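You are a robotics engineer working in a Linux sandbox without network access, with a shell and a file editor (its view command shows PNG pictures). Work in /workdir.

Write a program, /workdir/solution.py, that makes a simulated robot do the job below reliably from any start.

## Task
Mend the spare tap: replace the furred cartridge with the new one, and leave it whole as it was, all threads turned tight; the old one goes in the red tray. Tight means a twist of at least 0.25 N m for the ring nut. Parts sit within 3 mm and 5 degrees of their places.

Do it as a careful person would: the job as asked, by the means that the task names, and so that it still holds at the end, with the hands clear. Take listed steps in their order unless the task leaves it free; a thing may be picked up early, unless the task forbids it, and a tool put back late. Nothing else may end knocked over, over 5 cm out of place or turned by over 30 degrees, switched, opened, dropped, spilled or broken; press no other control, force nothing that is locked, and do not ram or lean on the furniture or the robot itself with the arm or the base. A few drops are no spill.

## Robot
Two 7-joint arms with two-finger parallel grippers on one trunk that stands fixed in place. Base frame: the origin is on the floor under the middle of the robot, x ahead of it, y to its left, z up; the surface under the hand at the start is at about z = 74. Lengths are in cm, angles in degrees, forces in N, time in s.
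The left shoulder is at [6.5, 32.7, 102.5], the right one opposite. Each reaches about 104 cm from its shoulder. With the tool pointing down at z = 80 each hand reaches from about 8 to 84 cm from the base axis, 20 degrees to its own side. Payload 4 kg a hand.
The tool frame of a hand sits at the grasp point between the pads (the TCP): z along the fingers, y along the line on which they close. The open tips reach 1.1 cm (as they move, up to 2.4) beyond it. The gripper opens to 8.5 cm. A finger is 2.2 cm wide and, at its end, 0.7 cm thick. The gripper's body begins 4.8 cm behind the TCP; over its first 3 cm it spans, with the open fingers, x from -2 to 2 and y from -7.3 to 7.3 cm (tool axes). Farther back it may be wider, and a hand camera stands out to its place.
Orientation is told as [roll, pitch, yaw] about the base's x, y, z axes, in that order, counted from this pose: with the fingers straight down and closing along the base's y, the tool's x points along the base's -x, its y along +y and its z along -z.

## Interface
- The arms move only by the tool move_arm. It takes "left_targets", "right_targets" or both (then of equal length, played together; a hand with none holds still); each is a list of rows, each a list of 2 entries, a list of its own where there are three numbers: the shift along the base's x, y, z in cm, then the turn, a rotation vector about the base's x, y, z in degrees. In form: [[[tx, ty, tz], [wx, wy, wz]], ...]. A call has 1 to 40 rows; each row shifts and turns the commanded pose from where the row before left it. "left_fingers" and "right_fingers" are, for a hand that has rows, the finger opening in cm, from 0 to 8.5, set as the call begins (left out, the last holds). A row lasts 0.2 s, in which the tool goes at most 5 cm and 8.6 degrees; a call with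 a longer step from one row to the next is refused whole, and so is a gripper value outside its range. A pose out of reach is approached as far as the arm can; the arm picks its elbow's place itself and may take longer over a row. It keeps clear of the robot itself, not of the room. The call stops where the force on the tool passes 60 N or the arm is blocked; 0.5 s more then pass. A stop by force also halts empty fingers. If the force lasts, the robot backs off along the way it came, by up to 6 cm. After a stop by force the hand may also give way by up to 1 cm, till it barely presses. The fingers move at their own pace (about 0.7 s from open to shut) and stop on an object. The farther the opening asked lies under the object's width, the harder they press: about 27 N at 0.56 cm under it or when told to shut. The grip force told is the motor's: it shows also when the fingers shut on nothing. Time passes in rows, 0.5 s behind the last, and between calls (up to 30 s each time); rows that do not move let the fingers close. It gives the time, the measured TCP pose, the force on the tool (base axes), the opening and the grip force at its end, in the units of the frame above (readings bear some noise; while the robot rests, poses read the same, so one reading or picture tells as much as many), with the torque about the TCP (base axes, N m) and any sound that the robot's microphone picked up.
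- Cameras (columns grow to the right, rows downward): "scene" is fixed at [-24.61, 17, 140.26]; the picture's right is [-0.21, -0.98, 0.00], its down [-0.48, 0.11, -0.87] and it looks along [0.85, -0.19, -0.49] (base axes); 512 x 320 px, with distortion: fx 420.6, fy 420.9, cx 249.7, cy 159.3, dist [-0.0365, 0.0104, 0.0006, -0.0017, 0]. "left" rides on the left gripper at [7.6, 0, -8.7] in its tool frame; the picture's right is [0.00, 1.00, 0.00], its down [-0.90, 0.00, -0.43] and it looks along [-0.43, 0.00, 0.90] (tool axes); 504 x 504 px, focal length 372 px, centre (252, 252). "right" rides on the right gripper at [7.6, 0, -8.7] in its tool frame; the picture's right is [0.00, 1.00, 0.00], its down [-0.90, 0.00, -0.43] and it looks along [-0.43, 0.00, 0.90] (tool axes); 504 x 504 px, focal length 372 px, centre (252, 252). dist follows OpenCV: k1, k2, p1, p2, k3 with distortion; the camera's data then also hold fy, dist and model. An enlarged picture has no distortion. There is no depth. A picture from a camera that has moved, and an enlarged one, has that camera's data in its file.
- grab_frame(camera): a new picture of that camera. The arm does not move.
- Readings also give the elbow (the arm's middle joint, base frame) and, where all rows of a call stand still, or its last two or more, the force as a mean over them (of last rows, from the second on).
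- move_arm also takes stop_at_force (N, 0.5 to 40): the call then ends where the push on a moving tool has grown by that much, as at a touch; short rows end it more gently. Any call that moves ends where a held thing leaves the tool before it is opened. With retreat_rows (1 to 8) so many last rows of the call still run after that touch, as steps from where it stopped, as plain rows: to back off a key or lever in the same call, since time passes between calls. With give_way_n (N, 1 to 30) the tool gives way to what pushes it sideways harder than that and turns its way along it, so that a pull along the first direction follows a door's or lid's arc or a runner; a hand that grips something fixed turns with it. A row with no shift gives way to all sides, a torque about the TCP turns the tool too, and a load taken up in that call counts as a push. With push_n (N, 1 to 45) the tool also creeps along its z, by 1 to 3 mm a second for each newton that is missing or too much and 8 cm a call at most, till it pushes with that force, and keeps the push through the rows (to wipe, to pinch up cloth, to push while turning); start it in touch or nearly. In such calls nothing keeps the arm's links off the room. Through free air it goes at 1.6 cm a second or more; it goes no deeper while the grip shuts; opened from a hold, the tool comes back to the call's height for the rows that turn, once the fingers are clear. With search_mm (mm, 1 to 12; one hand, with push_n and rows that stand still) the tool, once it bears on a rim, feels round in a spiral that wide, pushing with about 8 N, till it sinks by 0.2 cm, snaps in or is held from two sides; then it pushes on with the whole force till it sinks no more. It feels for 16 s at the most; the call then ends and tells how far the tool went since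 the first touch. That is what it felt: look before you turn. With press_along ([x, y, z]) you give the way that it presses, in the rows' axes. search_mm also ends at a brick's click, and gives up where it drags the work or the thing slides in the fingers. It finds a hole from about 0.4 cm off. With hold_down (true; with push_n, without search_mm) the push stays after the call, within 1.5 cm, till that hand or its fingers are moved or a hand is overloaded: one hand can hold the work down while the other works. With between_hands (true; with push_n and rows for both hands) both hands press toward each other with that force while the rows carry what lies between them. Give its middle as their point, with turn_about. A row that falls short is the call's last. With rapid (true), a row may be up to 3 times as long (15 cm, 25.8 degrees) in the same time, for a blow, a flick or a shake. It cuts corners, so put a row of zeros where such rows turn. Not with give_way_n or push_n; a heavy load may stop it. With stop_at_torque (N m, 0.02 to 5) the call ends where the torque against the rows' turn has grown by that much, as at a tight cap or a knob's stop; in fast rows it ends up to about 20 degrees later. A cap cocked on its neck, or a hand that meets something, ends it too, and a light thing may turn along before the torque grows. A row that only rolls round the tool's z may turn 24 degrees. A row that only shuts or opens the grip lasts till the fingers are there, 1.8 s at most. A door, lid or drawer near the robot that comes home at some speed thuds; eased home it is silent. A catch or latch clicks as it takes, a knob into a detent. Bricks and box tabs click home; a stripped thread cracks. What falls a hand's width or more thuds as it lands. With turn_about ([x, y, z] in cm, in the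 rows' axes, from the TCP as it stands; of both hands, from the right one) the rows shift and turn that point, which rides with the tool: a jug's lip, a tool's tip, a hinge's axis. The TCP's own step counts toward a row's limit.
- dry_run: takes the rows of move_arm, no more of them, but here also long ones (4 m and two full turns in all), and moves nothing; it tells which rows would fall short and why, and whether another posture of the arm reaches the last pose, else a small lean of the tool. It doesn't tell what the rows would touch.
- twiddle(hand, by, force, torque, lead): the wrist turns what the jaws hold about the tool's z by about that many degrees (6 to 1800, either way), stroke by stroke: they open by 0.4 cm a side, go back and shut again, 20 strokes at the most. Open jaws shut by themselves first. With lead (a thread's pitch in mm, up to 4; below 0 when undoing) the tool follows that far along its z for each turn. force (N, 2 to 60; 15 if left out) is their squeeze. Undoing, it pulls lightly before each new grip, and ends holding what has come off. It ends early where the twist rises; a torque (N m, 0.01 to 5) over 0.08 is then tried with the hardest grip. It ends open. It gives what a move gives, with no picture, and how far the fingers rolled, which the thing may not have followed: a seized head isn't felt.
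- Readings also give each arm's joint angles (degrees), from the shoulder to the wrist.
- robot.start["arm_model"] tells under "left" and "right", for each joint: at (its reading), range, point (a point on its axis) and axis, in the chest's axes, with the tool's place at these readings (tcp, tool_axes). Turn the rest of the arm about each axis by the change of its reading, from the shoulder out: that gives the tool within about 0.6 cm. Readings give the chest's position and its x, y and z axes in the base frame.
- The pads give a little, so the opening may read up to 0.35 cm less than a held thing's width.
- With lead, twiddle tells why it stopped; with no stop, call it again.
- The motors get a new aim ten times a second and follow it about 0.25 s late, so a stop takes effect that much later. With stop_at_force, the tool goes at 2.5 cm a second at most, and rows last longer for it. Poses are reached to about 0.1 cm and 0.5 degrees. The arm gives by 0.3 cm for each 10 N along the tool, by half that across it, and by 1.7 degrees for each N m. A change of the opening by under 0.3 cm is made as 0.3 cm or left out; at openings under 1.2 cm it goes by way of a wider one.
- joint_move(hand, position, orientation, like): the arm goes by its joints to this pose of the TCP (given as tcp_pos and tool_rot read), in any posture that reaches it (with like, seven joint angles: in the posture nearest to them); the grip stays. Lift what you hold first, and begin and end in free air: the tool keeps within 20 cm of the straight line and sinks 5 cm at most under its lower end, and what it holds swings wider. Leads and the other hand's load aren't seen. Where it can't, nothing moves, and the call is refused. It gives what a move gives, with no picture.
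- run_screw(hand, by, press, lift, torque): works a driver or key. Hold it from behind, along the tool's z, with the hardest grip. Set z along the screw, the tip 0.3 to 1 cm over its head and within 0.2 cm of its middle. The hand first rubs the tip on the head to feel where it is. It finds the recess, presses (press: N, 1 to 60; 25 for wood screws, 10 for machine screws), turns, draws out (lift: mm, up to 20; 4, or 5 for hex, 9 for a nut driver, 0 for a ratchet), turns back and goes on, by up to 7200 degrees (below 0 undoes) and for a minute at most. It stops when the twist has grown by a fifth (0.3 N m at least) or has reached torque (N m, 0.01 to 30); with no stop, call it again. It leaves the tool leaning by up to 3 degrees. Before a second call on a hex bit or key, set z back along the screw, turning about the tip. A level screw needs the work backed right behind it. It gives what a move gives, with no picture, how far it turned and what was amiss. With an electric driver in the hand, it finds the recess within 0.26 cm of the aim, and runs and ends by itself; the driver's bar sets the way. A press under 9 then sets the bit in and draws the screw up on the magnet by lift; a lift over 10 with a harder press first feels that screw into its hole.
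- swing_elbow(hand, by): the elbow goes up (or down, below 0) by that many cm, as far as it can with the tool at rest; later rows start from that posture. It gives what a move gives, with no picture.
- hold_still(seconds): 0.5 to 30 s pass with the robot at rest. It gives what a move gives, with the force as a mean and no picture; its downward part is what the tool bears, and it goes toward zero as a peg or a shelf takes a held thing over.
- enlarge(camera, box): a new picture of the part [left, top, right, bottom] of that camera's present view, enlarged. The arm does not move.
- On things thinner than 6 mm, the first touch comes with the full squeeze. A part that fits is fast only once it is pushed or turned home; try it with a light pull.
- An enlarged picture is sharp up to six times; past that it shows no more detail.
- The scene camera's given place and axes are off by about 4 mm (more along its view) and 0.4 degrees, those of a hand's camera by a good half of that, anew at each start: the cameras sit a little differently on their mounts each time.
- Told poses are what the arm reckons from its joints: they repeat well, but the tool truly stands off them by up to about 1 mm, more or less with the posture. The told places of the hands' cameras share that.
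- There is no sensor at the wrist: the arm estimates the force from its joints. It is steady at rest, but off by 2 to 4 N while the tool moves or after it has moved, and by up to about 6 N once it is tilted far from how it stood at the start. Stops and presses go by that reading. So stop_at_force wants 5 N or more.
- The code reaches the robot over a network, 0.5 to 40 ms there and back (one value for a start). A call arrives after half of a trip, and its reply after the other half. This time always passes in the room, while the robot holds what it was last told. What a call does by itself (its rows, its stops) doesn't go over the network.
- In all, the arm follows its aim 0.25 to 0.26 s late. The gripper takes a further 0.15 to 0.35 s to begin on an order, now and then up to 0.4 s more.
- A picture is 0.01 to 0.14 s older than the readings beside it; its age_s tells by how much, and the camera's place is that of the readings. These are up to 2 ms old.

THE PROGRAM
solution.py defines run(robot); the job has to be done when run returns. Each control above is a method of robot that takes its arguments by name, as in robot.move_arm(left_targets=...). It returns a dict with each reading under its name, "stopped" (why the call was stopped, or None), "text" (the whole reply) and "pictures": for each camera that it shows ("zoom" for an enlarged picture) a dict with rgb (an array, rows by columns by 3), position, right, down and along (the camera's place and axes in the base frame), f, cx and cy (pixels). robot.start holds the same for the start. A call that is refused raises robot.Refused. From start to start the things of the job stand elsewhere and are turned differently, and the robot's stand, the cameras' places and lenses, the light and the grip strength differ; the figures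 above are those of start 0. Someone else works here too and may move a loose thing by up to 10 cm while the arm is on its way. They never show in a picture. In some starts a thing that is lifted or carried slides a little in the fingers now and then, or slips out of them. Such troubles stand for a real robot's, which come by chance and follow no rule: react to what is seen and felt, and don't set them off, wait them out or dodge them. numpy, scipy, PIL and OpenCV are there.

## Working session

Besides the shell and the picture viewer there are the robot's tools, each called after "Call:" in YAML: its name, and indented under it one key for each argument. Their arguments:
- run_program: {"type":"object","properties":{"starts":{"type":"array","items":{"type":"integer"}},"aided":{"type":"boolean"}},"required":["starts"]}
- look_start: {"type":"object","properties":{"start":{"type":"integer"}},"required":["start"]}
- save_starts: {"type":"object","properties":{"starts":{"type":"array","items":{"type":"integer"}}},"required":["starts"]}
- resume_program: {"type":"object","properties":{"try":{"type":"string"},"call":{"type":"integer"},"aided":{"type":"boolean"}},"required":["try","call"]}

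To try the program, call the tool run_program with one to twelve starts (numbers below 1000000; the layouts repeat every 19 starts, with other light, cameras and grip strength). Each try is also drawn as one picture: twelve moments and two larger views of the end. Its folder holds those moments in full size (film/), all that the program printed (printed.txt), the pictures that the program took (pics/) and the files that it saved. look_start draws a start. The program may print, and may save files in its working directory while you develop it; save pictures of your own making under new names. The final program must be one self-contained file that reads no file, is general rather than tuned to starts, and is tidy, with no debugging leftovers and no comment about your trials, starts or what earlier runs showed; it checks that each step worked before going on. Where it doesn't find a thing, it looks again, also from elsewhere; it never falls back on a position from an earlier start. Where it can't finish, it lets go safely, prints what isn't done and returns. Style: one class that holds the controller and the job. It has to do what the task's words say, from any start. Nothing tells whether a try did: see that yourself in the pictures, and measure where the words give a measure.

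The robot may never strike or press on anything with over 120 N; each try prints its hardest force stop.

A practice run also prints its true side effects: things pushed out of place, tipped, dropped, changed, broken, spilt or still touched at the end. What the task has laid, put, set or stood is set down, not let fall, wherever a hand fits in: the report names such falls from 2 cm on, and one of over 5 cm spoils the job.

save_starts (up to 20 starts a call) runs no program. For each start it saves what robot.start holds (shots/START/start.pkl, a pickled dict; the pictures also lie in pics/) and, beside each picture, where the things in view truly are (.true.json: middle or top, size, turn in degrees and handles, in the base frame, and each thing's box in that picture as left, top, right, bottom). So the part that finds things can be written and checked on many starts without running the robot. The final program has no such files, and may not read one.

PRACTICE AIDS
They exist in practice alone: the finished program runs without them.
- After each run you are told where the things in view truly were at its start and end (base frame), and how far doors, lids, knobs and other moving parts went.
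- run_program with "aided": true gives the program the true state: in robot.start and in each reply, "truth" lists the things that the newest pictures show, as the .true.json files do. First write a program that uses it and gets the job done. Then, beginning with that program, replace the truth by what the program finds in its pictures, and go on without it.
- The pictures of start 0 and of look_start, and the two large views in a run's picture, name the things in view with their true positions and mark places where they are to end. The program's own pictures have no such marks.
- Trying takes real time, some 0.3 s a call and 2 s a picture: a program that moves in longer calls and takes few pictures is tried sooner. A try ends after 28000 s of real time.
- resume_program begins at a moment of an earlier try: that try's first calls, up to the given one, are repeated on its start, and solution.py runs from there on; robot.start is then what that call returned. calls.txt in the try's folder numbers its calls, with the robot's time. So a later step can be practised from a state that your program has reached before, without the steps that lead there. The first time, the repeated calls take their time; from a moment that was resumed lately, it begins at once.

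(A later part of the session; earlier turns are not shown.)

```bash
cd /workdir && cat src/b_find.py
```

```text
# ---------------------------------------------------------------- finding things

def top_view(x, y, rows, columns):
    """A view straight down on a patch of the table, at four pixels to the centimetre."""
    return Record(camera=frame((x, y, TABLE + 1e4), 180 * X), focal=4e4, size=(rows, columns),
                  centre=np.array([columns // 2, rows // 2]))


PLAN = top_view(55, 0, 400, 360)
STAMP = top_view(0, 0, 91, 91)
GRID = np.dstack([*np.meshgrid(55 + (np.arange(360) - 180) / 4, (200 - np.arange(400)) / 4), np.zeros((400, 360))])
UPRIGHT = frame(TABLE * Z)
PALM = CORNERS * (3.0, 8.0, 1.0) - 5.7 * Z


def rectified(view, image, height):
    """The picture laid out on the plan, as if all that it shows were at this height."""
    return sampled(image.astype(np.float32), project(view, GRID + height * Z))


def finger_pieces(gap):
    """Convex point sets in the tool's frame that hold the fingers and the palm."""
    tip, inner = 2.45 - 1.35 * (gap / 8.5) ** 2.8, gap / 2
    levels = [[(1.1, inner, inner + 0.7, tip), (1.1, inner, inner + 0.7, tip - 3.8)],
              [(0.7, inner + 0.5, inner + 1.2, tip - 1.5), (1.0, inner + 0.5, inner + 1.9, tip - 4.2)],
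              [(1.2, inner + 0.2, inner + 2.2, tip - 4.8), (1.7, 1.0, 6.4 + gap / 10, -5.5)]]
    fingers = [np.array([(x * half, side * y, z) for half, *across, z in piece for y in across for x in (-1, 1)])
               for piece in levels for side in (-1, 1)]
    return fingers + [PALM]


def share(mask, region):
    return float(mask[region].mean()) if region.any() else 0.0


def resting(name, *turns):
    """A part turned by these rotation vectors, one after the other, with its lowest point on the table."""
    pose = np.eye(4)
    for turn in turns:
        pose = frame(turn=turn) @ pose
    return shifted(pose, (TABLE - carried(pose, outline(name))[:, 2].min()) * Z)


LEVER_ON_SIDE = [resting("lever", -8 * side * Z, 90 * side * X) for side in (-1, 1)]
RESTS = {"tray": [UPRIGHT],
         "lever": [UPRIGHT, resting("lever", 187 * Y), *LEVER_ON_SIDE],
         "ring nut": [UPRIGHT, resting("ring nut", 90 * Y), resting("ring nut", 180 * Y)],
         "old cartridge": [UPRIGHT, resting("old cartridge", 90 * Y)],
         "new cartridge": [UPRIGHT, resting("new cartridge", 90 * Y)]}


def rated(view, name, pose, support, others):
    """A fitted pose with how well the colours in and around its outline agree, and how much is in sight."""
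    whole, raised = silhouette(view, [(name, pose)]), pose[2, 3] > TABLE + 5
    free = (view.clear > 0) & ~silhouette(view, [other for other in others if other[0] != "base" and not raised])
    body, around = whole & free, grown(whole, 9) & ~grown(whole, 3) & free
    coloured = view.masks[SHAPES[name].colour]
    colour = -0.7 * share(coloured, around)
    if name.endswith("cartridge"):
        stem = silhouette(view, [("stem", pose)]) & free
        body &= ~stem
        colour -= max(0.0, 0.4 - share(view.masks["brass"] | view.masks["wood"], stem)) * (stem.sum() > 150)
    colour += share(coloured, body)
    points = carried(pose, outline(name))
    pixels = project(view, points)
    sight = share(free, whole) * np.mean((pixels >= 0).all(1) & (pixels < view.size[::-1]).all(1))
    alone = share(view.masks["table"] | view.masks["red"], around) > 0.8 and colour > 0.45 and sight > 0.7
    clashes = not raised and any(inside(SHAPES[other], carried(inverse(place), points)).mean() > 0.08 for other, place in others)
    return Record(pose=pose, support=support, colour=colour, sight=sight, score=colour + 3 * support, alone=alone,
                  credible=support > (0.42 if raised else 0.36 if alone else 0.53) and not clashes)


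def is_round(name, pose):
    """Whether a thing in this pose looks the same however it is turned on the table."""
    return not SHAPES[name].bars and abs(pose[2, 2]) > 0.99


def match(view, name, pose, others):
    """Fits and rates a loose thing near this pose, keeping its height and lean."""
    turns = [] if is_round(name, pose) else [9 * Z]
    return rated(view, name, *fit_edges(view, [(name, pose)], [1.1 * X, 1.1 * Y], turns, others), others)


def proposals(view, name, rest, free):
    """The poses where the outline of a thing resting so stands out best in its colour."""
    height = np.median(carried(rest, outline(name))[:, 2]) + 0.4
    plan = rectified(view, np.where(view.masks[SHAPES[name].colour], 1.0, view.backdrop - 1.0) * free, height)
    yaws, layers = [0] if is_round(name, rest) else range(0, 360, 10), []
    for yaw in yaws:
        stamp = silhouette(STAMP, [(name, frame(turn=yaw * Z) @ rest)])
        around = grown(stamp, 5) & ~grown(stamp, 2)
        layers.append(cv2.filter2D(plan, -1, (stamp / stamp.sum() - 0.6 * around / around.sum()).astype(np.float32)))
    layers, poses = np.array(layers), []
    peak = layers.max()
    while len(poses) < 18 and layers.max() > max(0.45, 0.8 * peak):
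        layer, row, column = np.unravel_index(layers.argmax(), layers.shape)
        poses.append(frame(GRID[row, column], yaws[layer] * Z) @ rest)
        alike = np.abs(wrapped(np.array(yaws) - yaws[layer])) < 15
        layers[alike, max(row - 14, 0):row + 15, max(column - 14, 0):column + 15] = 0
    return poses


def table_matches(view, name, others):
    """Matches for a loose thing anywhere on the table, in each of its resting poses."""
    free = (view.clear > 0) & ~silhouette(view, [other for other in others if other[0] != "base"])
    return [match(view, name, pose, others) for rest in RESTS[name] for pose in proposals(view, name, rest, free)]


def is_plain(found):
    return found.credible and found.support > 0.57 and found.colour > 0.3 and found.sight > 0.6


def best_match(view, name, matches, others):
    """The best credible match, or None. Unless it is plain or stands alone, the part may lean on something."""
    likely = sorted((m for m in matches if m.colour > 0.2 and m.sight > 0.35), key=lambda m: -m.score)
    credible = [m for m in likely if m.credible and m.score > 1.65]
    if name != "tray" and not any(is_plain(m) or m.alone for m in credible[:1]):
        for start in [m for m in likely if m.sight > 0.6][:2]:
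            found = rated(view, name, *fit_freely(view, name, start.pose, others), others)
            lowest = carried(found.pose, outline(name))[:, 2].min()
            better = found.support > max(0.52, start.support + 0.06) and found.colour > 0.3
            if found.credible and better and lowest > TABLE - 0.6 and (tilt(found.pose) > 8 or lowest > TABLE + 5):
                found.pose = shifted(found.pose, max(0.0, TABLE - lowest) * Z)
                credible.append(found)
    return max(credible, key=lambda m: m.score, default=None)


SEAT = {"base": 0.0, "body": 0.0, "old cartridge": 6.4, "new cartridge": 6.4, "ring nut": 7.7, "lever": 11.4}
WHOLE_TAP = ["base", "body", "ring nut", "lever"]


def assembled(tap, names):
    return [(name, tap @ frame(SEAT[name] * Z)) for name in names]


def find_tap(view):
    """The pose of the whole tap in this picture, with x along its spout, or None."""
    brass = cv2.GaussianBlur(rectified(view, view.masks["brass"] * view.clear, TABLE + SEAT["ring nut"] + 2), (0, 0), 6)
    for _ in range(4):
        row, column = np.unravel_index(brass.argmax(), brass.shape)
        if brass[row, column] < 0.08:
            break
        cv2.circle(brass, (int(column), int(row)), 24, 0, -1)
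        trials = [fit_edges(view, assembled(frame(GRID[row, column], yaw * Z) @ UPRIGHT, WHOLE_TAP),
                            [2.6 * X, 2.6 * Y], rounds=1) for yaw in range(0, 360, 12)]
        tap = max(trials, key=lambda trial: trial[1])[0]
        tap, support = fit_edges(view, assembled(tap, WHOLE_TAP), [0.9 * X, 0.9 * Y], [8 * Z])
        base, body, nut, lever = assembled(tap, WHOLE_TAP)
        wood = share(view.masks["wood"], silhouette(view, [base]) & ~silhouette(view, [body, nut, lever]))
        ring_seen = share(view.masks["brass"], silhouette(view, [nut]) & ~silhouette(view, [lever]))
        if wood > 0.35 and ring_seen > 0.25 and support > 0.4:
            return tap
    return None


def tap_matches(view, name, tap, others):
    """Matches for a part on the tap's axis, seated or not."""
    seat = tap @ frame(SEAT[name] * Z)
    if not sampled(view.clear, project(view, seat[None, None, :3, 3]))[0, 0] and apart(seat[:3, 3], view.camera[:3, 3]) > 12:
        return []
    matches = []
    for yaw, lift in product(range(0, 360, 20) if name == "lever" else [0], (0.3, 1.3, 2.3)):
        pose, support = fit_edges(view, [(name, seat @ frame(lift * Z, yaw * Z))], [0.05 * X, 0.05 * Y, 0.6 * Z],
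                                  [11 * Z] * (name == "lever"), others)
        matches.append(rated(view, name, pose, support, others))
        if support > 0.55:
            break
    return matches
```

```bash
cd /workdir && sed -n 1,420p src/c_job.py
```

```text
# ---------------------------------------------------------------- the hand

DOWN = frame(turn=180 * Y)
UPPER_ARM, FOREARM, WRIST_LENGTH = 42.1, 31.5, 31.0
WRIST_RANGE = 105
PLAIN_POSTURE = [28, 12, 0, 78, 0, 90, 0]
PITCH = 0.15
TRAY_FLOOR = 0.4
PRESSING_HEIGHT = 17.8
FIRM_TWIST = 0.35
FEELING_TURN = 24
TRIES = 14
STILL = [[0, 0, 0], [0, 0, 0]]
# width: between the pads; opening: to pass round it; tips: the fingers' ends over its underside;
# middle: where it is held when it has tumbled; entry: how far over its seat it first meets the tap
PARTS = {"lever": Record(width=4.2, opening=6.4, tips=0.25, middle=0.8, entry=1.8),
         "ring nut": Record(width=5.05, opening=7.0, tips=0.4, middle=1.6, entry=2.8),
         "old cartridge": Record(width=3.5, opening=5.8, tips=2.7, middle=2.3, entry=2.2),
         "new cartridge": Record(width=3.5, opening=5.8, tips=2.7, middle=2.3, entry=2.2)}


def tool_pose(position, yaw, lean=0):
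    """The tool pointing down, then leant so that its fingers point toward the camera's side."""
    return frame(position, yaw * Z) @ frame(turn=lean * Y) @ DOWN


def tool_yaw(tools):
    turn = tools @ DOWN
    return np.degrees(np.arctan2(turn[..., 1, 0] - turn[..., 0, 1], turn[..., 0, 0] + turn[..., 1, 1]))


def tool_lean(tools):
    return 180 - tilt(tools)


def tool_swing(tool):
    """The rotation vector that is left of a tool's turn once its yaw is taken out."""
    return turn_between(tool_pose((0, 0, 0), tool_yaw(tool)), tool)


def camera_pose(picture):
    pose = frame(picture["position"])
    pose[:3, :3] = Rotation.from_matrix(np.array([picture[axis] for axis in ("right", "down", "along")]).T).as_matrix()
    return pose


def grasps(name, tumbled):
    """Tool poses in a part's frame that hold it across its diameter, clear of the lever's handle."""
    part, lever = PARTS[name], name == "lever"
    if tumbled:
        ways = product((82, 90, 98, 262, 270, 278), range(90, 271, 10)) if lever else product([0], range(0, 360, 5))
        return np.array([tool_pose(part.middle * Z, yaw, lean) @ frame(-1.8 * Z) for yaw, lean in ways])
    leans = np.arange(-32, 33, 8)
    heights = part.tips + 0.9 * np.cos(np.radians(leans)) + 1.1 * np.abs(np.sin(np.radians(leans)))
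    return np.array([tool_pose(height * Z, yaw, lean) @ frame(-1.4 * Z)
                     for yaw in ((0, 180) if lever else [0]) for lean, height in zip(leans, heights)])


def stances(name):
    """The ways to leave a part on the table, with a cost each: upright, tipping upright, or on its side."""
    tipping = {"lever": 25 * X, "ring nut": 25 * Y}.get(name, 15 * Y)
    sides = {"lever": LEVER_ON_SIDE, "ring nut": [resting("ring nut", turn * Y) for turn in (-90, 90)]}.get(name, [])
    return [(UPRIGHT, 0)] + [(resting(name, side * tipping), 6) for side in (-1, 1)] + [(pose, 20) for pose in sides]


def footprint(name, pose):
    """Points just over the table that mark the room a part takes in this pose."""
    points = np.vstack([ring(PARTS[name].width / 2, 1.5, 12)] + [[(x, 0, 3.0) for x in (4, 6, 8)]] * (name == "lever"))
    return carried(pose, points) * (1, 1, 0) + (TABLE + 0.5) * Z


def hand_points(gap):
    """Points on the parts of the hand that can touch something, in the tool's frame."""
    body = [(x, y, -4.8) for x in (-2, 2) for y in np.linspace(-7.3, 7.3, 7)]
    camera = [(x, y, -8.0) for x in (6, 10) for y in (-4.5, -1.5, 1.5, 4.5)]
    return np.vstack([*finger_pieces(gap)[:4], body, camera, *[ring(4.8, -back, 8) for back in (10, 17, 24, 31)]])


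def clearances(heights, poses, points):
    """For each pose: how far the points that it carries stay from all on the plan that reaches up to them."""
    levels = TABLE + np.arange(0.0, 17.0, 0.5)
    maps = np.array([cv2.distanceTransform((heights <= level).astype(np.uint8), cv2.DIST_L2, 3) / 4 for level in levels])
    found = []
    for some in np.array_split(poses, len(poses) // 2000 + 1):
        placed = points @ np.swapaxes(some[:, :3, :3], 1, 2) + some[:, None, :3, 3]
        level = np.clip((placed[..., 2] - TABLE - 0.4) // 0.5, 0, len(levels) - 1).astype(int)
        column, row = np.moveaxis(np.clip(project(PLAN, placed).round(), 0, np.array(PLAN.size[::-1]) - 1).astype(int), -1, 0)
        found.append(np.where(placed[..., 2] > TABLE + 0.1, np.minimum(maps[level, row, column], 20), -5).min(1))
    return np.concatenate(found)


def require(condition, trouble):
    """Ends the present attempt at a step unless the condition holds."""
    if not condition:
        raise InterruptedError(trouble)


class TapMender:
    """Drives one arm through the job; the other is kept out of the way."""

    def __init__(self, robot):
        self.robot = robot
        self.reading = robot.start
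        self.hand = "right"
        self.aims = {hand: self.tool(hand) for hand in SIDE}
        self.told_mounts = {hand: inverse(self.tool(hand)) @ camera_pose(robot.start["pictures"][hand]) for hand in SIDE}
        self.mounts = dict(self.told_mounts)
        self.ground = np.zeros(PLAN.size, bool)
        self.unfit = np.zeros(PLAN.size, bool)
        self.sightings = []
        self.tap = None
        self.places = {}
        self.held = None
        self.grip = None
        self.setbacks = []
        self.wary = False
        self.placed = set()

    # ------------------------------------------------------------ moving

    def call(self, control, **arguments):
        self.reading = {**self.reading, **getattr(self.robot, control)(**arguments)}
        if self.reading["stopped"] or "out of reach" in self.reading["text"] or "push_n" in arguments:
            self.aims[self.hand] = self.tool()
            return False
        return True

    def told(self, quantity):
        return self.reading[f"{self.hand}_{quantity}"]

    def tool(self, hand=None):
        """The measured pose of a hand's tool."""
        hand = hand or self.hand
        pose = frame(self.reading[f"{hand}_tcp_pos"])
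        pose[:3, :3] = Rotation.from_euler("xyz", self.reading[f"{hand}_tool_rot"], degrees=True).as_matrix()
        return pose @ DOWN

    @property
    def aim(self):
        return self.aims[self.hand]

    def shoulder(self, hand=None):
        return np.array([6.5, 32.7 * SIDE[hand or self.hand], 102.5])

    def twist(self, tools):
        """How far these tool poses are turned from the middle of the wrist's range."""
        out = tools[..., :3, 3] - self.shoulder()
        return wrapped(tool_yaw(tools) - np.degrees(np.arctan2(out[..., 1], out[..., 0])) - 180)

    def roll_to(self, goal):
        """The change of yaw that leads to the goal within the wrist's range."""
        sweep = bearing(goal[:3, 3] - self.shoulder()) - bearing(self.aim[:3, 3] - self.shoulder())
        wound = -SIDE[self.hand] * self.told("joint angles")[6]
        return wrapped(sweep) + self.twist(goal) - wound - wrapped(self.twist(self.aim) - wound)

    def move(self, goal, step=3.0, roll=None, roll_step=8.0, fingers=None, **guard):
        """Moves the tool straight to a pose. Returns whether it got there without a stop."""
        start, roll = self.aim, self.roll_to(goal) if roll is None else roll
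        way, swing = goal[:3, 3] - start[:3, 3], tool_swing(goal) - tool_swing(start)
        count = int(max(1, np.ceil(np.linalg.norm(way) / step), np.ceil((abs(roll) + np.linalg.norm(swing)) / roll_step)))
        path = [frame(start[:3, 3] + part * way, tool_swing(start) + part * swing)
                @ tool_pose((0, 0, 0), tool_yaw(start) + part * roll) for part in np.linspace(0, 1, count + 1)]
        rows = [[(b - a)[:3, 3].tolist(), turn_between(a, b).tolist()] for a, b in zip(path, path[1:])]
        if fingers is not None:
            guard[f"{self.hand}_fingers"] = fingers
        leaning = max(tool_lean(start), tool_lean(goal)) > 20 and np.linalg.norm(swing) + abs(roll) > 12
        batch = 2 if leaning else 40
        for first in range(0, count, batch):
            arrived = self.call("move_arm", **{f"{self.hand}_targets": rows[first:first + batch]}, **guard)
            if arrived:
                self.aims[self.hand] = path[min(first + batch, count)]
            self.check_hold()
            if not self.reading["stopped"] and (leaning or not arrived):
                self.raise_elbow()
            if not arrived:
                return False
        return True

    def raise_elbow(self):
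        """Swings the elbow back up if it has sunk to one side, toward the room or the other arm."""
        out = carried(self.aim, -WRIST_LENGTH * Z) - self.shoulder()
        elbow = self.told("elbow") - self.shoulder()
        if abs(np.cross(heading(bearing(out)), elbow)[2]) > 12 or elbow[1] * SIDE[self.hand] > 11:
            self.call("swing_elbow", hand=self.hand, by=10)

    def untangle(self):
        """Goes to a plain posture high over the table if the arm is bent over backward or a joint is at its end.

        Returns whether that was needed.
        """
        angles = np.array(self.told("joint angles"))
        if abs(angles[0]) < 95 and angles[5] > 0 and np.abs(angles).max() < 172:
            return False
        home = tool_pose((40, 15 * SIDE[self.hand], TABLE + 38), tool_yaw(self.aim))
        self.travel(home)
        if self.aim[2, 3] > TABLE + 26:
            with suppress(self.robot.Refused):
                self.call("joint_move", hand=self.hand, position=home[:3, 3].tolist(),
                          orientation=[0, 0, wrapped(tool_yaw(home) - self.twist(home))], like=PLAIN_POSTURE)
                self.aims[self.hand] = self.tool()
        return True

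    def rise(self, height, **options):
        return self.move(shifted(self.aim, height * Z), roll=0, **options)

    def set_fingers(self, opening):
        self.call("move_arm", **{f"{self.hand}_targets": [STILL] * 3, f"{self.hand}_fingers": opening})

    def cruise(self):
        """The height at which the tool and what it holds pass over all that stands on the table."""
        lever_on = self.tap is None or self.on_tap("lever")
        return TABLE + (20.5 if lever_on else 19.0)

    def travel(self, goal, fingers=None):
        """Goes up, across and down to a pose in free air. Returns whether it got there."""
        here, there, way = self.aim[2, 3], goal[2, 3], apart(self.aim[:3, 3], goal[:3, 3])
        far = way > 1.5 or np.linalg.norm(turn_between(self.aim, goal)) > 12
        height = max(there, self.cruise() if far else here, min(here, TABLE + 30) if way > 12 else 0)
        if min(height, self.cruise()) > here + 0.5:
            self.rise(min(height, self.cruise()) - here)
        if far and self.aim[2, 3] < self.cruise() - 3:
            return False
        over = shifted(goal, (height - there) * Z)
        if far and max(tool_lean(self.aim), tool_lean(goal)) > 35:
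            for pose in (self.aim, over):
                self.move(tool_pose(pose[:3, 3], tool_yaw(pose)))
        if not self.move(over, fingers=fingers) and self.reading["stopped"]:
            return False
        return np.allclose(self.aim, goal, atol=0.01) or self.move(goal, step=0.5, stop_at_force=15)

    def reach(self, goal, fingers=None):
        """Travels to a pose that the job needs. One that proves out of reach is avoided from then on."""
        if not self.travel(goal, fingers):
            self.setbacks.append((goal, 12))
            self.untangle()
            raise InterruptedError("the way is blocked")

    def visit(self, viewpoint):
        """Travels to a viewpoint, with the fingers open if they are empty."""
        fingers = None if self.held else 8.5
        self.travel(viewpoint, fingers)
        if self.untangle():
            self.travel(viewpoint, fingers)

    def settle_on(self, goal):
        """Trims the aim until the measured pose is the goal."""
        for _ in range(2):
            error = (goal - self.tool())[:3, 3]
            if np.linalg.norm(error) < 0.04:
                break
            self.move(frame(self.aim[:3, 3] + error, turn_between(self.tool(), goal)) @ shifted(self.aim, -self.aim[:3, 3]))

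    def clear_arm(self):
        """Takes the present arm up and to its own side."""
        rest = tool_pose((28, 32 * SIDE[self.hand], TABLE + 38), 90 * SIDE[self.hand])
        self.rise(max(0.0, self.cruise() - self.aim[2, 3]))
        self.move(tool_pose(self.aim[:3, 3] + (rest - self.aim)[:3, 3] * (0.3, 0.0, 0.7), tool_yaw(self.aim)))
        self.move(rest)

    # ------------------------------------------------------------ choosing poses

    def strain(self, tools):
        """How awkward these tool poses, and the heights over them, are for the arm with its elbow up."""
        wrist = tools[..., :3, 3] - WRIST_LENGTH * tools[..., :3, 2] - self.shoulder()
        wrist = np.array([wrist, wrist + np.maximum(self.cruise() - tools[..., 2, 3:], 0) * Z])
        reach, level = np.linalg.norm(wrist, axis=-1), np.hypot(wrist[..., 0], wrist[..., 1])
        slope = np.arctan2(wrist[..., 2], level) - np.arccos(
            np.clip((FOREARM ** 2 + reach ** 2 - UPPER_ARM ** 2) / (2 * FOREARM * reach), -1, 1))
        outward, upward = (tools[..., :2, 2] * wrist[..., :2]).sum(-1) / level, tools[..., 2, 2]
        bend = np.degrees(np.arccos(np.clip(outward * np.cos(slope) + upward * np.sin(slope), -1, 1)))
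        droop = np.degrees(slope + np.pi / 2 - np.arctan2(outward, -upward))
        across = np.linalg.norm(wrist + self.shoulder() * (0, 2, 0), axis=-1)
        lean, twist = tool_lean(tools), np.abs(self.twist(tools))
        excesses = [5 * (reach - (UPPER_ARM + FOREARM - 2.1)), 28 - reach, bend - 108, 22 - droop, (38 - across) / 2,
                    (lean > 35) * (wrist[..., 1] * SIDE[self.hand] + 6)]
        return (np.maximum(excesses, 0).sum(0).max(0) + lean / 12 + 2 * np.maximum(lean - 67, 0)
                + (lean > 35) * np.maximum(55 - twist, 0) / 12 + np.maximum(twist - 90, 0) ** 2 / 600)

    def height_maps(self, without):
        """The heights on the plan of the known things, and those to allow for all else that is not bare table."""
        known, prints = np.zeros(PLAN.size), np.zeros(PLAN.size, bool)
        for name, pose in self.things():
            for piece in convex_pieces(SHAPES[name]):
                points = carried(pose, piece)
                area = covered(PLAN, [points])
                prints |= area
                if name != without:
                    known = np.maximum(known, area * points[:, 2].max())
        unknown = TABLE + np.maximum(np.linalg.norm((GRID - self.tap[:3, 3])[..., :2], axis=-1) - 18, 5)
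        return known, (self.unfit | ~(self.ground | grown(prints, 4))) * unknown

    def burden(self, name, tools, on_tap):
        """The cost of these tool poses with the open hand round a part: strain, turning, setbacks and crowding."""
        cost = self.strain(tools) + np.abs(wrapped(tool_yaw(tools) - tool_yaw(self.aim))) / 400
        for setback, weight in self.setbacks:
            near = np.linalg.norm((tools - setback)[..., :2, 3], axis=-1) < 8
            cost += weight * near * np.exp(-2 * ((tools - setback)[..., :3, :3] ** 2).sum((-1, -2)))
        easy = cost < 20
        cost[~easy] += 50
        if easy.any() and not on_tap:
            points = hand_points(PARTS[name].opening)
            known, unknown = (clearances(heights, tools[easy], points) for heights in self.height_maps(name))
            cost[easy] += 10 * np.maximum(1.0 - known, 0) + 0.3 * np.maximum(2.5 - known, 0) + 2 * np.maximum(1.5 - unknown, 0)
        return cost

    def choose_grasp(self, name, goals):
        """The tool pose that takes a part best from where it is to one of the goals."""
        holds = grasps(name, tilt(self.places[name]) > 50)
        spins = np.array([self.places[name] @ frame(turn=yaw * Z) for yaw in ([0] if name == "lever" else range(0, 360, 10))])
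        tools = spins[:, None] @ holds
        cost = self.burden(name, tools, self.on_tap(name))
        cost += (self.burden(name, goals.poses[:, None] @ holds, goals.on_tap) + goals.costs[:, None]).min(0)
        spin, hold = np.unravel_index(cost.argmin(), cost.shape)
        self.places[name] = spins[spin]
        return tools[spin, hold]

    def choose_goal(self, goals):
        """The goal that is best reached with the held part."""
        tools = goals.poses @ inverse(self.grip)
        best = np.argmin(self.burden(self.held, tools, goals.on_tap) + goals.costs)
        require(self.strain(tools[best]) < 16, "the grasp does not suit the goal")
        return goals.poses[best]

    def viewpoint(self, point, height, yaws=range(0, 360, 15)):
        """An easy tool pose at this height whose axis passes through the point."""
        tools = np.array([tool_pose(point, yaw, lean) @ frame((point[2] - height) / np.cos(np.radians(lean)) * Z)
                          for yaw in tool_yaw(self.aim) + np.array(yaws) for lean in range(0, 33, 8)])
        return tools[np.argmin(self.burden(None, tools, True))]

    def parking_goals(self, name):
        """Free places on the table near the tap, well away from its edge."""
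        spots = np.array([frame(self.tap[:3, 3] * (1, 1, 0) + radius * heading(angle), yaw * Z)
                          for radius in np.arange(9, 26, 1.5) for angle in range(0, 360, 10) for yaw in range(0, 360, 30)])
        plain_costs = (0.12 * np.linalg.norm((spots[:, :3, 3] - self.tap[:3, 3])[:, :2], axis=1)
                       + 0.5 * np.maximum(np.linalg.norm((spots[:, :3, 3] - self.shoulder())[:, :2], axis=1) - 63, 0))
        maps, poses, costs = self.height_maps(name), [], []
        for stance, extra in stances(name):
            known, unknown = (clearances(heights, spots, footprint(name, stance)) for heights in maps)
            cost = extra + plain_costs + 0.4 * np.maximum(4.0 - known, 0) ** 2 + 0.13 * np.maximum(8.0 - unknown, 0) ** 2
            best = np.argsort(cost)[:150]
            poses.append(spots[best] @ stance)
            costs.append(cost[best])
        return Record(poses=np.vstack(poses), costs=np.concatenate(costs), on_tap=False)

    def tray_goals(self, name):
        poses = np.array([self.places["tray"] @ frame(TRAY_FLOOR * Z, yaw * Z) for yaw in range(0, 360, 15)])
        return Record(poses=poses, costs=np.zeros(len(poses)), on_tap=False)

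    def tap_goals(self, name):
        yaws = [0] if name == "lever" else range(0, 360, 15)
        poses = np.array([self.tap @ frame(SEAT[name] * Z, yaw * Z) for yaw in yaws])
        return Record(poses=poses, costs=np.zeros(len(poses)), on_tap=True)

    # ------------------------------------------------------------ looking

    def things(self, without=()):
        """All that is known to be there, with its pose."""
        found = list(self.places.items()) + ([] if self.tap is None else assembled(self.tap, ["base", "body"]))
        if self.held:
            found.append((self.held, self.tool() @ self.grip))
        return [(name, pose) for name, pose in found if name not in without]

    def on_tap(self, name):
        if name not in self.places:
            return False
        middle = carried(self.places[name], 2 * Z)
        return apart(middle, self.tap[:3, 3]) < 3 and middle[2] > TABLE + 7

    def make_view(self, picture, hand):
        """A picture with its camera, colour masks and edges. Notes where it shows bare table."""
        rgb = np.ascontiguousarray(picture["rgb"])
        centre = np.array([picture["cx"], picture["cy"]]) - 0.5
        if np.any(picture.get("dist")):
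            lens = np.array([[picture["f"], 0, centre[0]], [0, picture["f"], centre[1]], [0, 0, 1]])
            rgb = cv2.undistort(rgb, lens, np.array(picture["dist"], float))
        view = Record(camera=self.tool(hand) @ self.mounts[hand], focal=picture["f"], centre=centre,
                      size=rgb.shape[:2], tensor=edge_tensor(rgb))
        view.masks = colour_masks(rgb, view.tensor)
        fingers = [carried(self.tool(hand), piece) for piece in finger_pieces(self.reading[f"{hand}_finger_gap"])]
        view.clear = (~grown(covered(view, fingers), 5)).astype(np.float32)
        free = (view.clear > 0) & ~grown(silhouette(view, self.things()), 7)
        view.backdrop = backdrop(view, free)
        for grey in ("steel", "furred"):
            view.masks[grey] &= ~view.backdrop
        seen = rectified(view, free, TABLE) > 0.99
        seen &= (GRID + TABLE * Z - view.camera[:3, 3]) @ view.camera[:3, 2] > 1
        bare = cv2.medianBlur(view.masks["table"].astype(np.uint8), 7)
        self.ground[seen] = rectified(view, bare, TABLE)[seen] > 0.5
        return view

    def look(self):
        self.call("grab_frame", camera=self.hand)
        return self.make_view(self.reading["pictures"][self.hand], self.hand)

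    def survey_poses(self):
        """High viewpoints that together cover the table before the robot."""
        side = SIDE[self.hand]
        return [tool_pose((x, y * side, TABLE + 34), yaw * side)
                for x, y, yaw in ((42, -2, 45), (48, -8, 90), (56, 8, 180), (44, 18, 250), (36, 8, 180), (58, 18, 90))]

    def survey(self):
        """Finds the tap, the tray and the new cartridge, and picks the arm that reaches them best."""
        best = {}

        def take_in(views):
            for view in views:
                self.tap = find_tap(view) if self.tap is None else self.tap
            others = [] if self.tap is None else assembled(self.tap, WHOLE_TAP)
            for view, name in product(views, ("tray", "new cartridge")):
                for found in table_matches(view, name, others):
                    rating = found.score + found.sight
                    if min(found.support, found.colour, found.sight) > 0.4 and rating > best.get(name, 0):
                        best[name], self.places[name] = rating, found.pose
            return self.tap is not None and len(best) == 2

        complete = take_in([self.make_view(self.robot.start["pictures"][hand], hand) for hand in SIDE])
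        if not complete:
            self.hand = "left"
```

```bash
cd /workdir && sed -n 420,830p src/c_job.py
```

```text
            self.hand = "left"
            self.clear_arm()
            self.hand = "right"
            for pose in self.survey_poses():
                self.visit(pose)
                if take_in([self.look()]):
                    break
            else:
                raise RuntimeError("the tap, the tray or the new cartridge was not found")
        points = [self.tap[:3, 3]] + [pose[:3, 3] for pose in self.places.values()]
        worker, idle = sorted(SIDE, key=lambda hand: max(apart(point, self.shoulder(hand)) for point in points))
        self.hand = idle
        self.clear_arm()
        self.hand = worker
        self.places.update(assembled(self.tap, ["old cartridge", "ring nut", "lever"]))

    def sight_tap(self):
        """Fits the whole tap in a new picture, to refine its place and the camera's mounting."""
        view, others = self.look(), self.things(without=WHOLE_TAP)
        tap, _ = fit_edges(view, assembled(self.tap, WHOLE_TAP), [X, Y], [4 * Z], others)
        tap, support = fit_edges(view, assembled(tap, WHOLE_TAP), [0.3 * X, 0.3 * Y, 1.1 * view.camera[:3, 2]],
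                                 [1.5 * Z], others, rounds=5)
        if support > 0.35:
            point = carried(inverse(view.camera), carried(tap, 11 * Z))
            self.sightings.append((self.tool() @ self.told_mounts[self.hand], point, bearing(tap[:, 0])))
            self.solve_sightings()

    def solve_sightings(self):
        """Least squares for the error in the camera's mounting (six figures) and the tap's axis (two)."""
        rows = [np.diag([4, 4, 2, 230, 230, 230, 0, 0])]
        values = [np.zeros(8)]
        for camera, point, _ in self.sightings:
            axes, ray = camera[:3, :3], camera[:3, :3] @ point / np.linalg.norm(point)
            weight = 50 * np.eye(3) - 38 * np.outer(ray, ray)
            rows.append(weight @ np.hstack([axes, axes @ np.cross(np.eye(3), point).T, -np.eye(3)[:, :2]]))
            values.append(weight @ ((TABLE + 11) * Z - carried(camera, point)))
        solution = np.linalg.lstsq(np.vstack(rows), np.concatenate(values), rcond=None)[0]
        self.mounts[self.hand] = self.told_mounts[self.hand] @ frame(solution[:3], np.degrees(solution[3:6]))
        self.tap = frame((*solution[6:], TABLE), bearing(sum(heading(yaw) for _, _, yaw in self.sightings)) * Z)
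        self.places.update(assembled(self.tap, ["old cartridge", "ring nut", "lever"]))

    def measure_tap(self):
        """Looks at the tap from three sides, which also shows how the camera sits on the hand."""
        middle = bearing(self.tap[:3, 3] - self.shoulder()) + 180
        for turn in (-110, 0, 110, 55, -55):
            self.visit(tool_pose(self.tap[:3, 3] + 21 * Z, middle + turn * SIDE[self.hand]))
            self.sight_tap()
            if len(self.sightings) == 3:
                return
        raise RuntimeError("the tap could not be measured")

    def recognise(self, name):
        """Looks for a thing in a new picture, first where it is expected. Returns whether it was seen."""
        view, others = self.look(), self.things(without=(name, "tray"))
        searches = [lambda: [match(view, name, self.places[name], others)], lambda: table_matches(view, name, others)]
        if name in PARTS:
            searches.insert(0 if self.on_tap(name) else 2, lambda: tap_matches(view, name, self.tap, others))
        matches = []
        for search in searches:
            matches += search()
            if any(map(is_plain, matches)) and not self.wary:
                break
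        found = best_match(view, name, matches, others)
        self.note("find", name, found)
        if found:
            self.places[name] = found.pose
        return found is not None

    def follow(self, name):
        """Checks in a new picture that a loose part is still in its place. Returns the small change that is seen."""
        before = self.places[name]
        found = match(self.look(), name, before, self.things(without=(name, "tray")))
        near = apart(found.pose[:3, 3], before[:3, 3]) < 0.5
        self.note("find", name, found)
        require(found.colour > 0.2 and found.support > (0.38 if near else 0.5), "it is no longer where it was seen")
        self.places[name] = found.pose
        require(apart(found.pose[:3, 3], before[:3, 3]) < 1.3, "it has moved")
        return found.pose @ inverse(before)

    def middle(self, name):
        return carried(self.places[name], 1.5 * Z)

    def locate(self, name):
        """Looks for a thing where it last was, then all around, until it is seen from close above."""
        last = self.middle(name)
        wider = [self.viewpoint(point, height, range(turn - 20, turn + 21, 20))
                 for point, height in ((last, TABLE + 32), (self.tap[:3, 3] + 9 * Z, TABLE + 23)) for turn in (0, 120, 240)]
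        searches = [self.viewpoint(last, self.cruise()), *wider, *self.survey_poses()]
        for _ in range(20):
            if not searches:
                break
            self.visit(searches.pop(0))
            if self.recognise(name):
                offset = carried(inverse(self.tool()), self.middle(name))
                if np.hypot(*offset[:2]) < 3.5 and self.aim[2, 3] < self.cruise() + 1:
                    return
                searches.insert(0, self.viewpoint(self.middle(name), self.cruise()))
        raise RuntimeError(f"the {name} was not found")

    def measure_grip(self):
        """Finds how the held part sits between the fingers."""
        view, tool, name = self.look(), self.tool(), self.held
        view.clear = 1 - covered(view, [carried(tool, PALM)]).astype(np.float32)
        pose = tool @ self.grip
        across, along = np.cross(tool[:3, 1], pose[:3, 2]), pose[:3, 2]
        turns = [along] * (name == "lever")
        pose, support = fit_edges(view, [(name, pose)], [0.7 * across, 0.9 * along], [14 * t for t in turns])
        if support < 0.5:
            swung, swung_support = fit_edges(view, [(name, pose)], [0.5 * across, 0.5 * along],
                                             [14 * tool[:3, 1]] + [6 * t for t in turns], rounds=5)
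            pose = swung if swung_support > support + 0.06 else pose
        pose, support = fit_edges(view, [(name, pose)], [0.12 * across, 0.12 * along, 0.12 * tool[:3, 1]], [2 * t for t in turns])
        self.note("grip", name, pose, support)
        if support > 0.35:
            self.grip = inverse(tool) @ pose

    # ------------------------------------------------------------ handling

    def grips(self, name):
        return abs(self.told("finger_gap") - PARTS[name].width) < 0.45

    def check_hold(self):
        """Ends the attempt if the held part is gone; it will be looked for under the hand."""
        name = self.held
        if name and ("left the tool" in (self.reading["stopped"] or "") or not self.grips(name)):
            self.let_go()
            pose = self.places[name]
            self.places[name] = frame((*pose[:2, 3], TABLE + SEAT[name] * self.on_tap(name)), bearing(pose[:, 0]) * Z)
            raise InterruptedError("it slipped out of the fingers")

    def close_on(self, name):
        self.set_fingers(0)
        if not self.grips(name):
            self.set_fingers(PARTS[name].opening)
            raise InterruptedError("the fingers did not close on it")
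        self.held, self.grip = name, inverse(self.tool()) @ self.places.pop(name)
        self.grip[1, 3] = 0
        self.placed.discard(name)

    def let_go(self):
        name, self.held = self.held, None
        self.places[name] = self.tool() @ self.grip
        self.set_fingers(PARTS[name].opening)

    def take(self, name, goals):
        """Takes a part and lifts it free, checking on the way down that it is still there."""
        on_tap, grasp = self.on_tap(name), self.choose_grasp(name, goals)
        self.setbacks.append((grasp, 3))
        hover = max(carried(self.places[name], outline(name))[:, 2].max() + 2.2 - grasp[2, 3], 1.5)
        self.reach(shifted(grasp, hover * Z), fingers=PARTS[name].opening)
        for _ in range(1 if on_tap else 2):
            grasp = grasp if on_tap else self.follow(name) @ grasp
            require(self.move(grasp, step=0.5, stop_at_force=12), "the fingers met something")
        if on_tap:
            self.settle_on(grasp)
        self.close_on(name)
        self.setbacks.pop()
        if on_tap and name == "ring nut":
            self.unscrew()
        self.rise(1.5, step=0.1 if on_tap else 0.3)

    def hold_over(self, goal, height):
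        """Brings the held part over a goal and lines it up with it."""
        self.reach(shifted(goal, height * Z) @ inverse(self.grip))
        self.measure_grip()
        target = shifted(goal, height * Z) @ inverse(self.grip)
        require(self.move(target), "the way is blocked")
        self.settle_on(target)

    def height_over(self, goal):
        return (self.tool() @ self.grip)[2, 3] - goal[2, 3]

    def lower(self, goal, slack):
        """Lowers the held part, slowly from this height over the goal on. Returns whether it came to bear on something."""
        gap = self.height_over(goal)
        if gap > slack + 0.1 and not self.rise(slack - gap, step=0.5, stop_at_force=8):
            return True
        return not self.rise(-min(gap, slack) - 0.9, step=0.08, stop_at_force=6)

    def set_down(self, goal):
        """Stands the held part at the goal and draws the hand back."""
        self.hold_over(goal, 3.0)
        borne = self.lower(goal, 0.5)
        self.note("setdown", self.height_over(goal))
        if not borne or self.height_over(goal) > 0.6:
            self.unfit |= grown(silhouette(PLAN, [(self.held, goal)]), 4)
            raise InterruptedError("it found no proper footing")
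        name = self.held
        self.let_go()
        self.places[name] = goal
        self.move(self.aim @ frame(-3 * Z), step=1.0)

    def pass_over(self, goal):
        """Carries the held part to a place high over the goal, from where the camera sees it."""
        tool = goal @ inverse(self.grip)
        self.reach(shifted(tool, (self.cruise() - tool[2, 3]) * Z))

    def park(self):
        """Stands the held part on a place of the table that is seen to be free."""
        for _ in range(3):
            goal = self.choose_goal(self.parking_goals(self.held))
            self.pass_over(goal)
            self.look()
            if share(self.ground, grown(silhouette(PLAN, [(self.held, goal)]), 4)) > 0.93:
                break
        self.set_down(goal)

    def lay_in_tray(self):
        """Stands the held cartridge in the middle of the tray."""
        for _ in range(4):
            tray, goal = self.places["tray"], self.choose_goal(self.tray_goals(self.held))
            self.pass_over(goal)
            if not self.recognise("tray"):
                self.locate("tray")
            elif apart(self.places["tray"][:3, 3], tray[:3, 3]) < 2:
                return self.set_down(self.choose_goal(self.tray_goals(self.held)))
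        raise InterruptedError("the tray does not stay in its place")

    def insert(self, rest):
        """Lowers the held part onto the tap until it rests this far over its seat, feeling for the way in if need be."""
        name = self.held
        goal, entry = self.choose_goal(self.tap_goals(name)), PARTS[name].entry
        resting_pose = shifted(goal, rest * Z)
        for attempt in range(4):
            self.hold_over(goal, entry + (3.2 if name == "ring nut" else 0.9))
            self.lower(resting_pose, entry + 0.3 - rest)
            self.note("insert", name, self.height_over(resting_pose))
            if attempt and self.height_over(resting_pose) > 0.4:
                self.call("move_arm", **{f"{self.hand}_targets": [STILL] * 3}, push_n=9, search_mm=5, press_along=[0, 0, -1])
                self.check_hold()
                self.note("search", name, self.height_over(resting_pose))
            if self.height_over(resting_pose) < 0.4:
                return
        raise InterruptedError("it does not go onto the tap")

    # ------------------------------------------------------------ the thread

    def stroke(self, angle, **options):
        """Turns the tool about the tap's axis, following the thread. Returns how far it turned."""
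        start, axis = self.twist(self.aim), self.tap[:3, 3]
        climb = PITCH * angle / 360 if self.held else 0.0
        self.move(frame(axis + climb * Z, angle * Z) @ frame(-axis) @ self.aim, roll=angle, **options)
        self.note("stroke", angle, self.twist(self.aim) - start)
        return abs(self.twist(self.aim) - start)

    def room_to_turn(self, way):
        """How far the wrist can still turn anticlockwise (way 1) or clockwise (way -1), with that sign."""
        return way * WRIST_RANGE - self.twist(self.aim)

    def regrip_nut(self, way):
        """Turns the open hand back and takes the nut for a stroke this way."""
        nut = frame((*self.tap[:2, 3], max(self.places["ring nut"][2, 3], TABLE + SEAT["ring nut"])))
        point = carried(nut, (PARTS["ring nut"].tips + 2.3) * Z)
        self.move(tool_pose(point, tool_yaw(self.aim)))
        self.stroke(self.room_to_turn(-way), roll_step=20)
        self.raise_elbow()
        self.settle_on(tool_pose(point, tool_yaw(self.aim)))
        self.places["ring nut"] = nut
        self.close_on("ring nut")

    def comes_off(self):
        """Tries the held nut with a light pull."""
        start = self.tool()[2, 3]
        self.rise(0.4, step=0.1)
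        free = self.tool()[2, 3] - start > 0.15
        self.note("pull", self.tool()[2, 3] - start)
        if not free:
            self.rise(-0.4)
        return free

    def unscrew(self):
        """Turns the held nut until it lifts off."""
        for _ in range(12):
            if self.comes_off():
                return
            self.let_go()
            self.regrip_nut(1)
            self.stroke(self.room_to_turn(1), roll_step=15)
        raise RuntimeError("the ring nut does not come off")

    def resistance(self):
        """Turns the held nut on in short steps and lets it go. Returns the greatest twist that it bore at rest."""
        loaded = []
        for _ in range(3):
            self.stroke(-FEELING_TURN / 3, roll_step=1.5)
            loaded.append(self.told("moment")[2])
        self.let_go()
        self.note("prove", max(loaded) - self.told("moment")[2], *[x - self.told("moment")[2] for x in loaded])
        return max(loaded) - self.told("moment")[2]

    def screw_tight(self):
        """Runs the nut down its thread until it has resisted firmly in two grips running."""
        turned, firm = 0, 0
        for _ in range(18):
            self.regrip_nut(-1)
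            if not firm:
                turned += self.stroke(self.room_to_turn(-1) + FEELING_TURN, roll_step=6, stop_at_torque=0.4)
            firm = firm + 1 if self.resistance() > FIRM_TWIST else 0
            if firm == 2:
                require(turned > 600, "it jammed before the end of its thread")
                return
        raise InterruptedError("it did not come tight")

    # ------------------------------------------------------------ the job

    def fit_cartridge(self):
        self.insert(rest=0.0)
        self.let_go()

    def fit_nut(self):
        self.insert(rest=0.45)
        self.let_go()
        self.screw_tight()

    def fit_lever(self):
        """Puts the lever on the stem and presses it home with the shut fingers."""
        self.insert(rest=0.2)
        self.let_go()
        require(self.move(tool_pose(self.tap[:3, 3] + PRESSING_HEIGHT * Z, tool_yaw(self.aim)), step=1.0), "the way is blocked")
        self.set_fingers(0)
        self.rise(-3.8, step=0.1, stop_at_force=28)
        snapped = "snap" in self.reading["text"]
        self.rise(3.0)
        require(snapped, "it did not snap on")

    def set_aside(self, name):
        known, _ = self.height_maps(name)
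        room = clearances(known, np.eye(4)[None], footprint(name, self.places[name]))[0]
        return not self.on_tap(name) and (name in self.placed or room > 2)

    def in_tray(self, name):
        if name not in self.placed:
            return False
        if not self.recognise("tray"):
            self.locate("tray")
        middle = carried(inverse(self.places["tray"]) @ self.places[name], 2.5 * Z)
        return abs(middle[0]) < 3.8 and abs(middle[1]) < 3.0 and middle[2] < 3.7

    def seated(self, name):
        seat = inverse(self.tap @ frame(SEAT[name] * Z)) @ self.places[name]
        aligned = tilt(seat) < 5 and (name != "lever" or abs(bearing(seat[:, 0])) < 3.5)
        return name in self.placed and aligned and apart(seat[:3, 3], (0, 0)) < 0.3 and abs(seat[2, 3]) < 0.5

    def bring(self, name, goals, put, arrived):
        """Takes a part and puts it somewhere, as often as it takes until it is seen to have arrived."""
        self.wary, self.setbacks = False, []
        for attempt in range(TRIES):
            try:
                if self.held:
                    self.park()
                self.locate(name)
                if arrived(name):
                    return
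                self.wary = attempt > 0
                if tilt(self.places[name]) > 10:
                    self.take(name, self.parking_goals(name))
                    self.park()
                else:
                    self.take(name, goals(name))
                    put()
                    self.placed.add(name)
            except (InterruptedError, self.robot.Refused) as trouble:
                print(f"The {name}: {trouble}; trying again.")
                self.wary = True
        raise RuntimeError(f"the {name} could not be brought to its place")

    def set_down_here(self):
        """Lowers the held part, with the tool pointing down, until it bears on what is under it, and lets go."""
        self.travel(tool_pose((*self.aim[:2, 3], self.cruise()), tool_yaw(self.aim)))
        self.rise(TABLE - self.aim[2, 3], step=0.3, stop_at_force=8)
        self.let_go()

    def withdraw(self):
        """Sets down what is still held and takes the arm away."""
        for release in (self.park, self.set_down_here):
            with suppress(InterruptedError, self.robot.Refused):
                if self.held:
                    release()
        with suppress(InterruptedError, self.robot.Refused):
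            self.clear_arm()

    def mend(self):
        """Does the job's steps in their order, and tells which are left if one cannot be done."""
        into_tray = (self.bring, "old cartridge", self.tray_goals, self.lay_in_tray, self.in_tray)
        steps = [("find the things", self.survey),
                 ("measure the tap", self.measure_tap),
                 ("take the lever off", self.bring, "lever", self.parking_goals, self.park, self.set_aside),
                 ("take the ring nut off", self.bring, "ring nut", self.parking_goals, self.park, self.set_aside),
                 ("put the old cartridge in the tray", *into_tray),
                 ("put the new cartridge in", self.bring, "new cartridge", self.tap_goals, self.fit_cartridge, self.seated),
                 ("screw the ring nut tight", self.bring, "ring nut", self.tap_goals, self.fit_nut, self.seated),
                 ("push the lever on", self.bring, "lever", self.tap_goals, self.fit_lever, self.seated),
                 ("see that the old cartridge is still in the tray", *into_tray)]
        try:
            while steps:
                _, action, *arguments = steps[0]
                action(*arguments)
                steps.pop(0)
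            print("The tap is mended.")
        except (RuntimeError, InterruptedError, self.robot.Refused) as problem:
            print(f"Stopped: {problem}. Not done: {', '.join(step[0] for step in steps)}.")
        self.withdraw()


def run(robot):
    TapMender(robot).mend()
```

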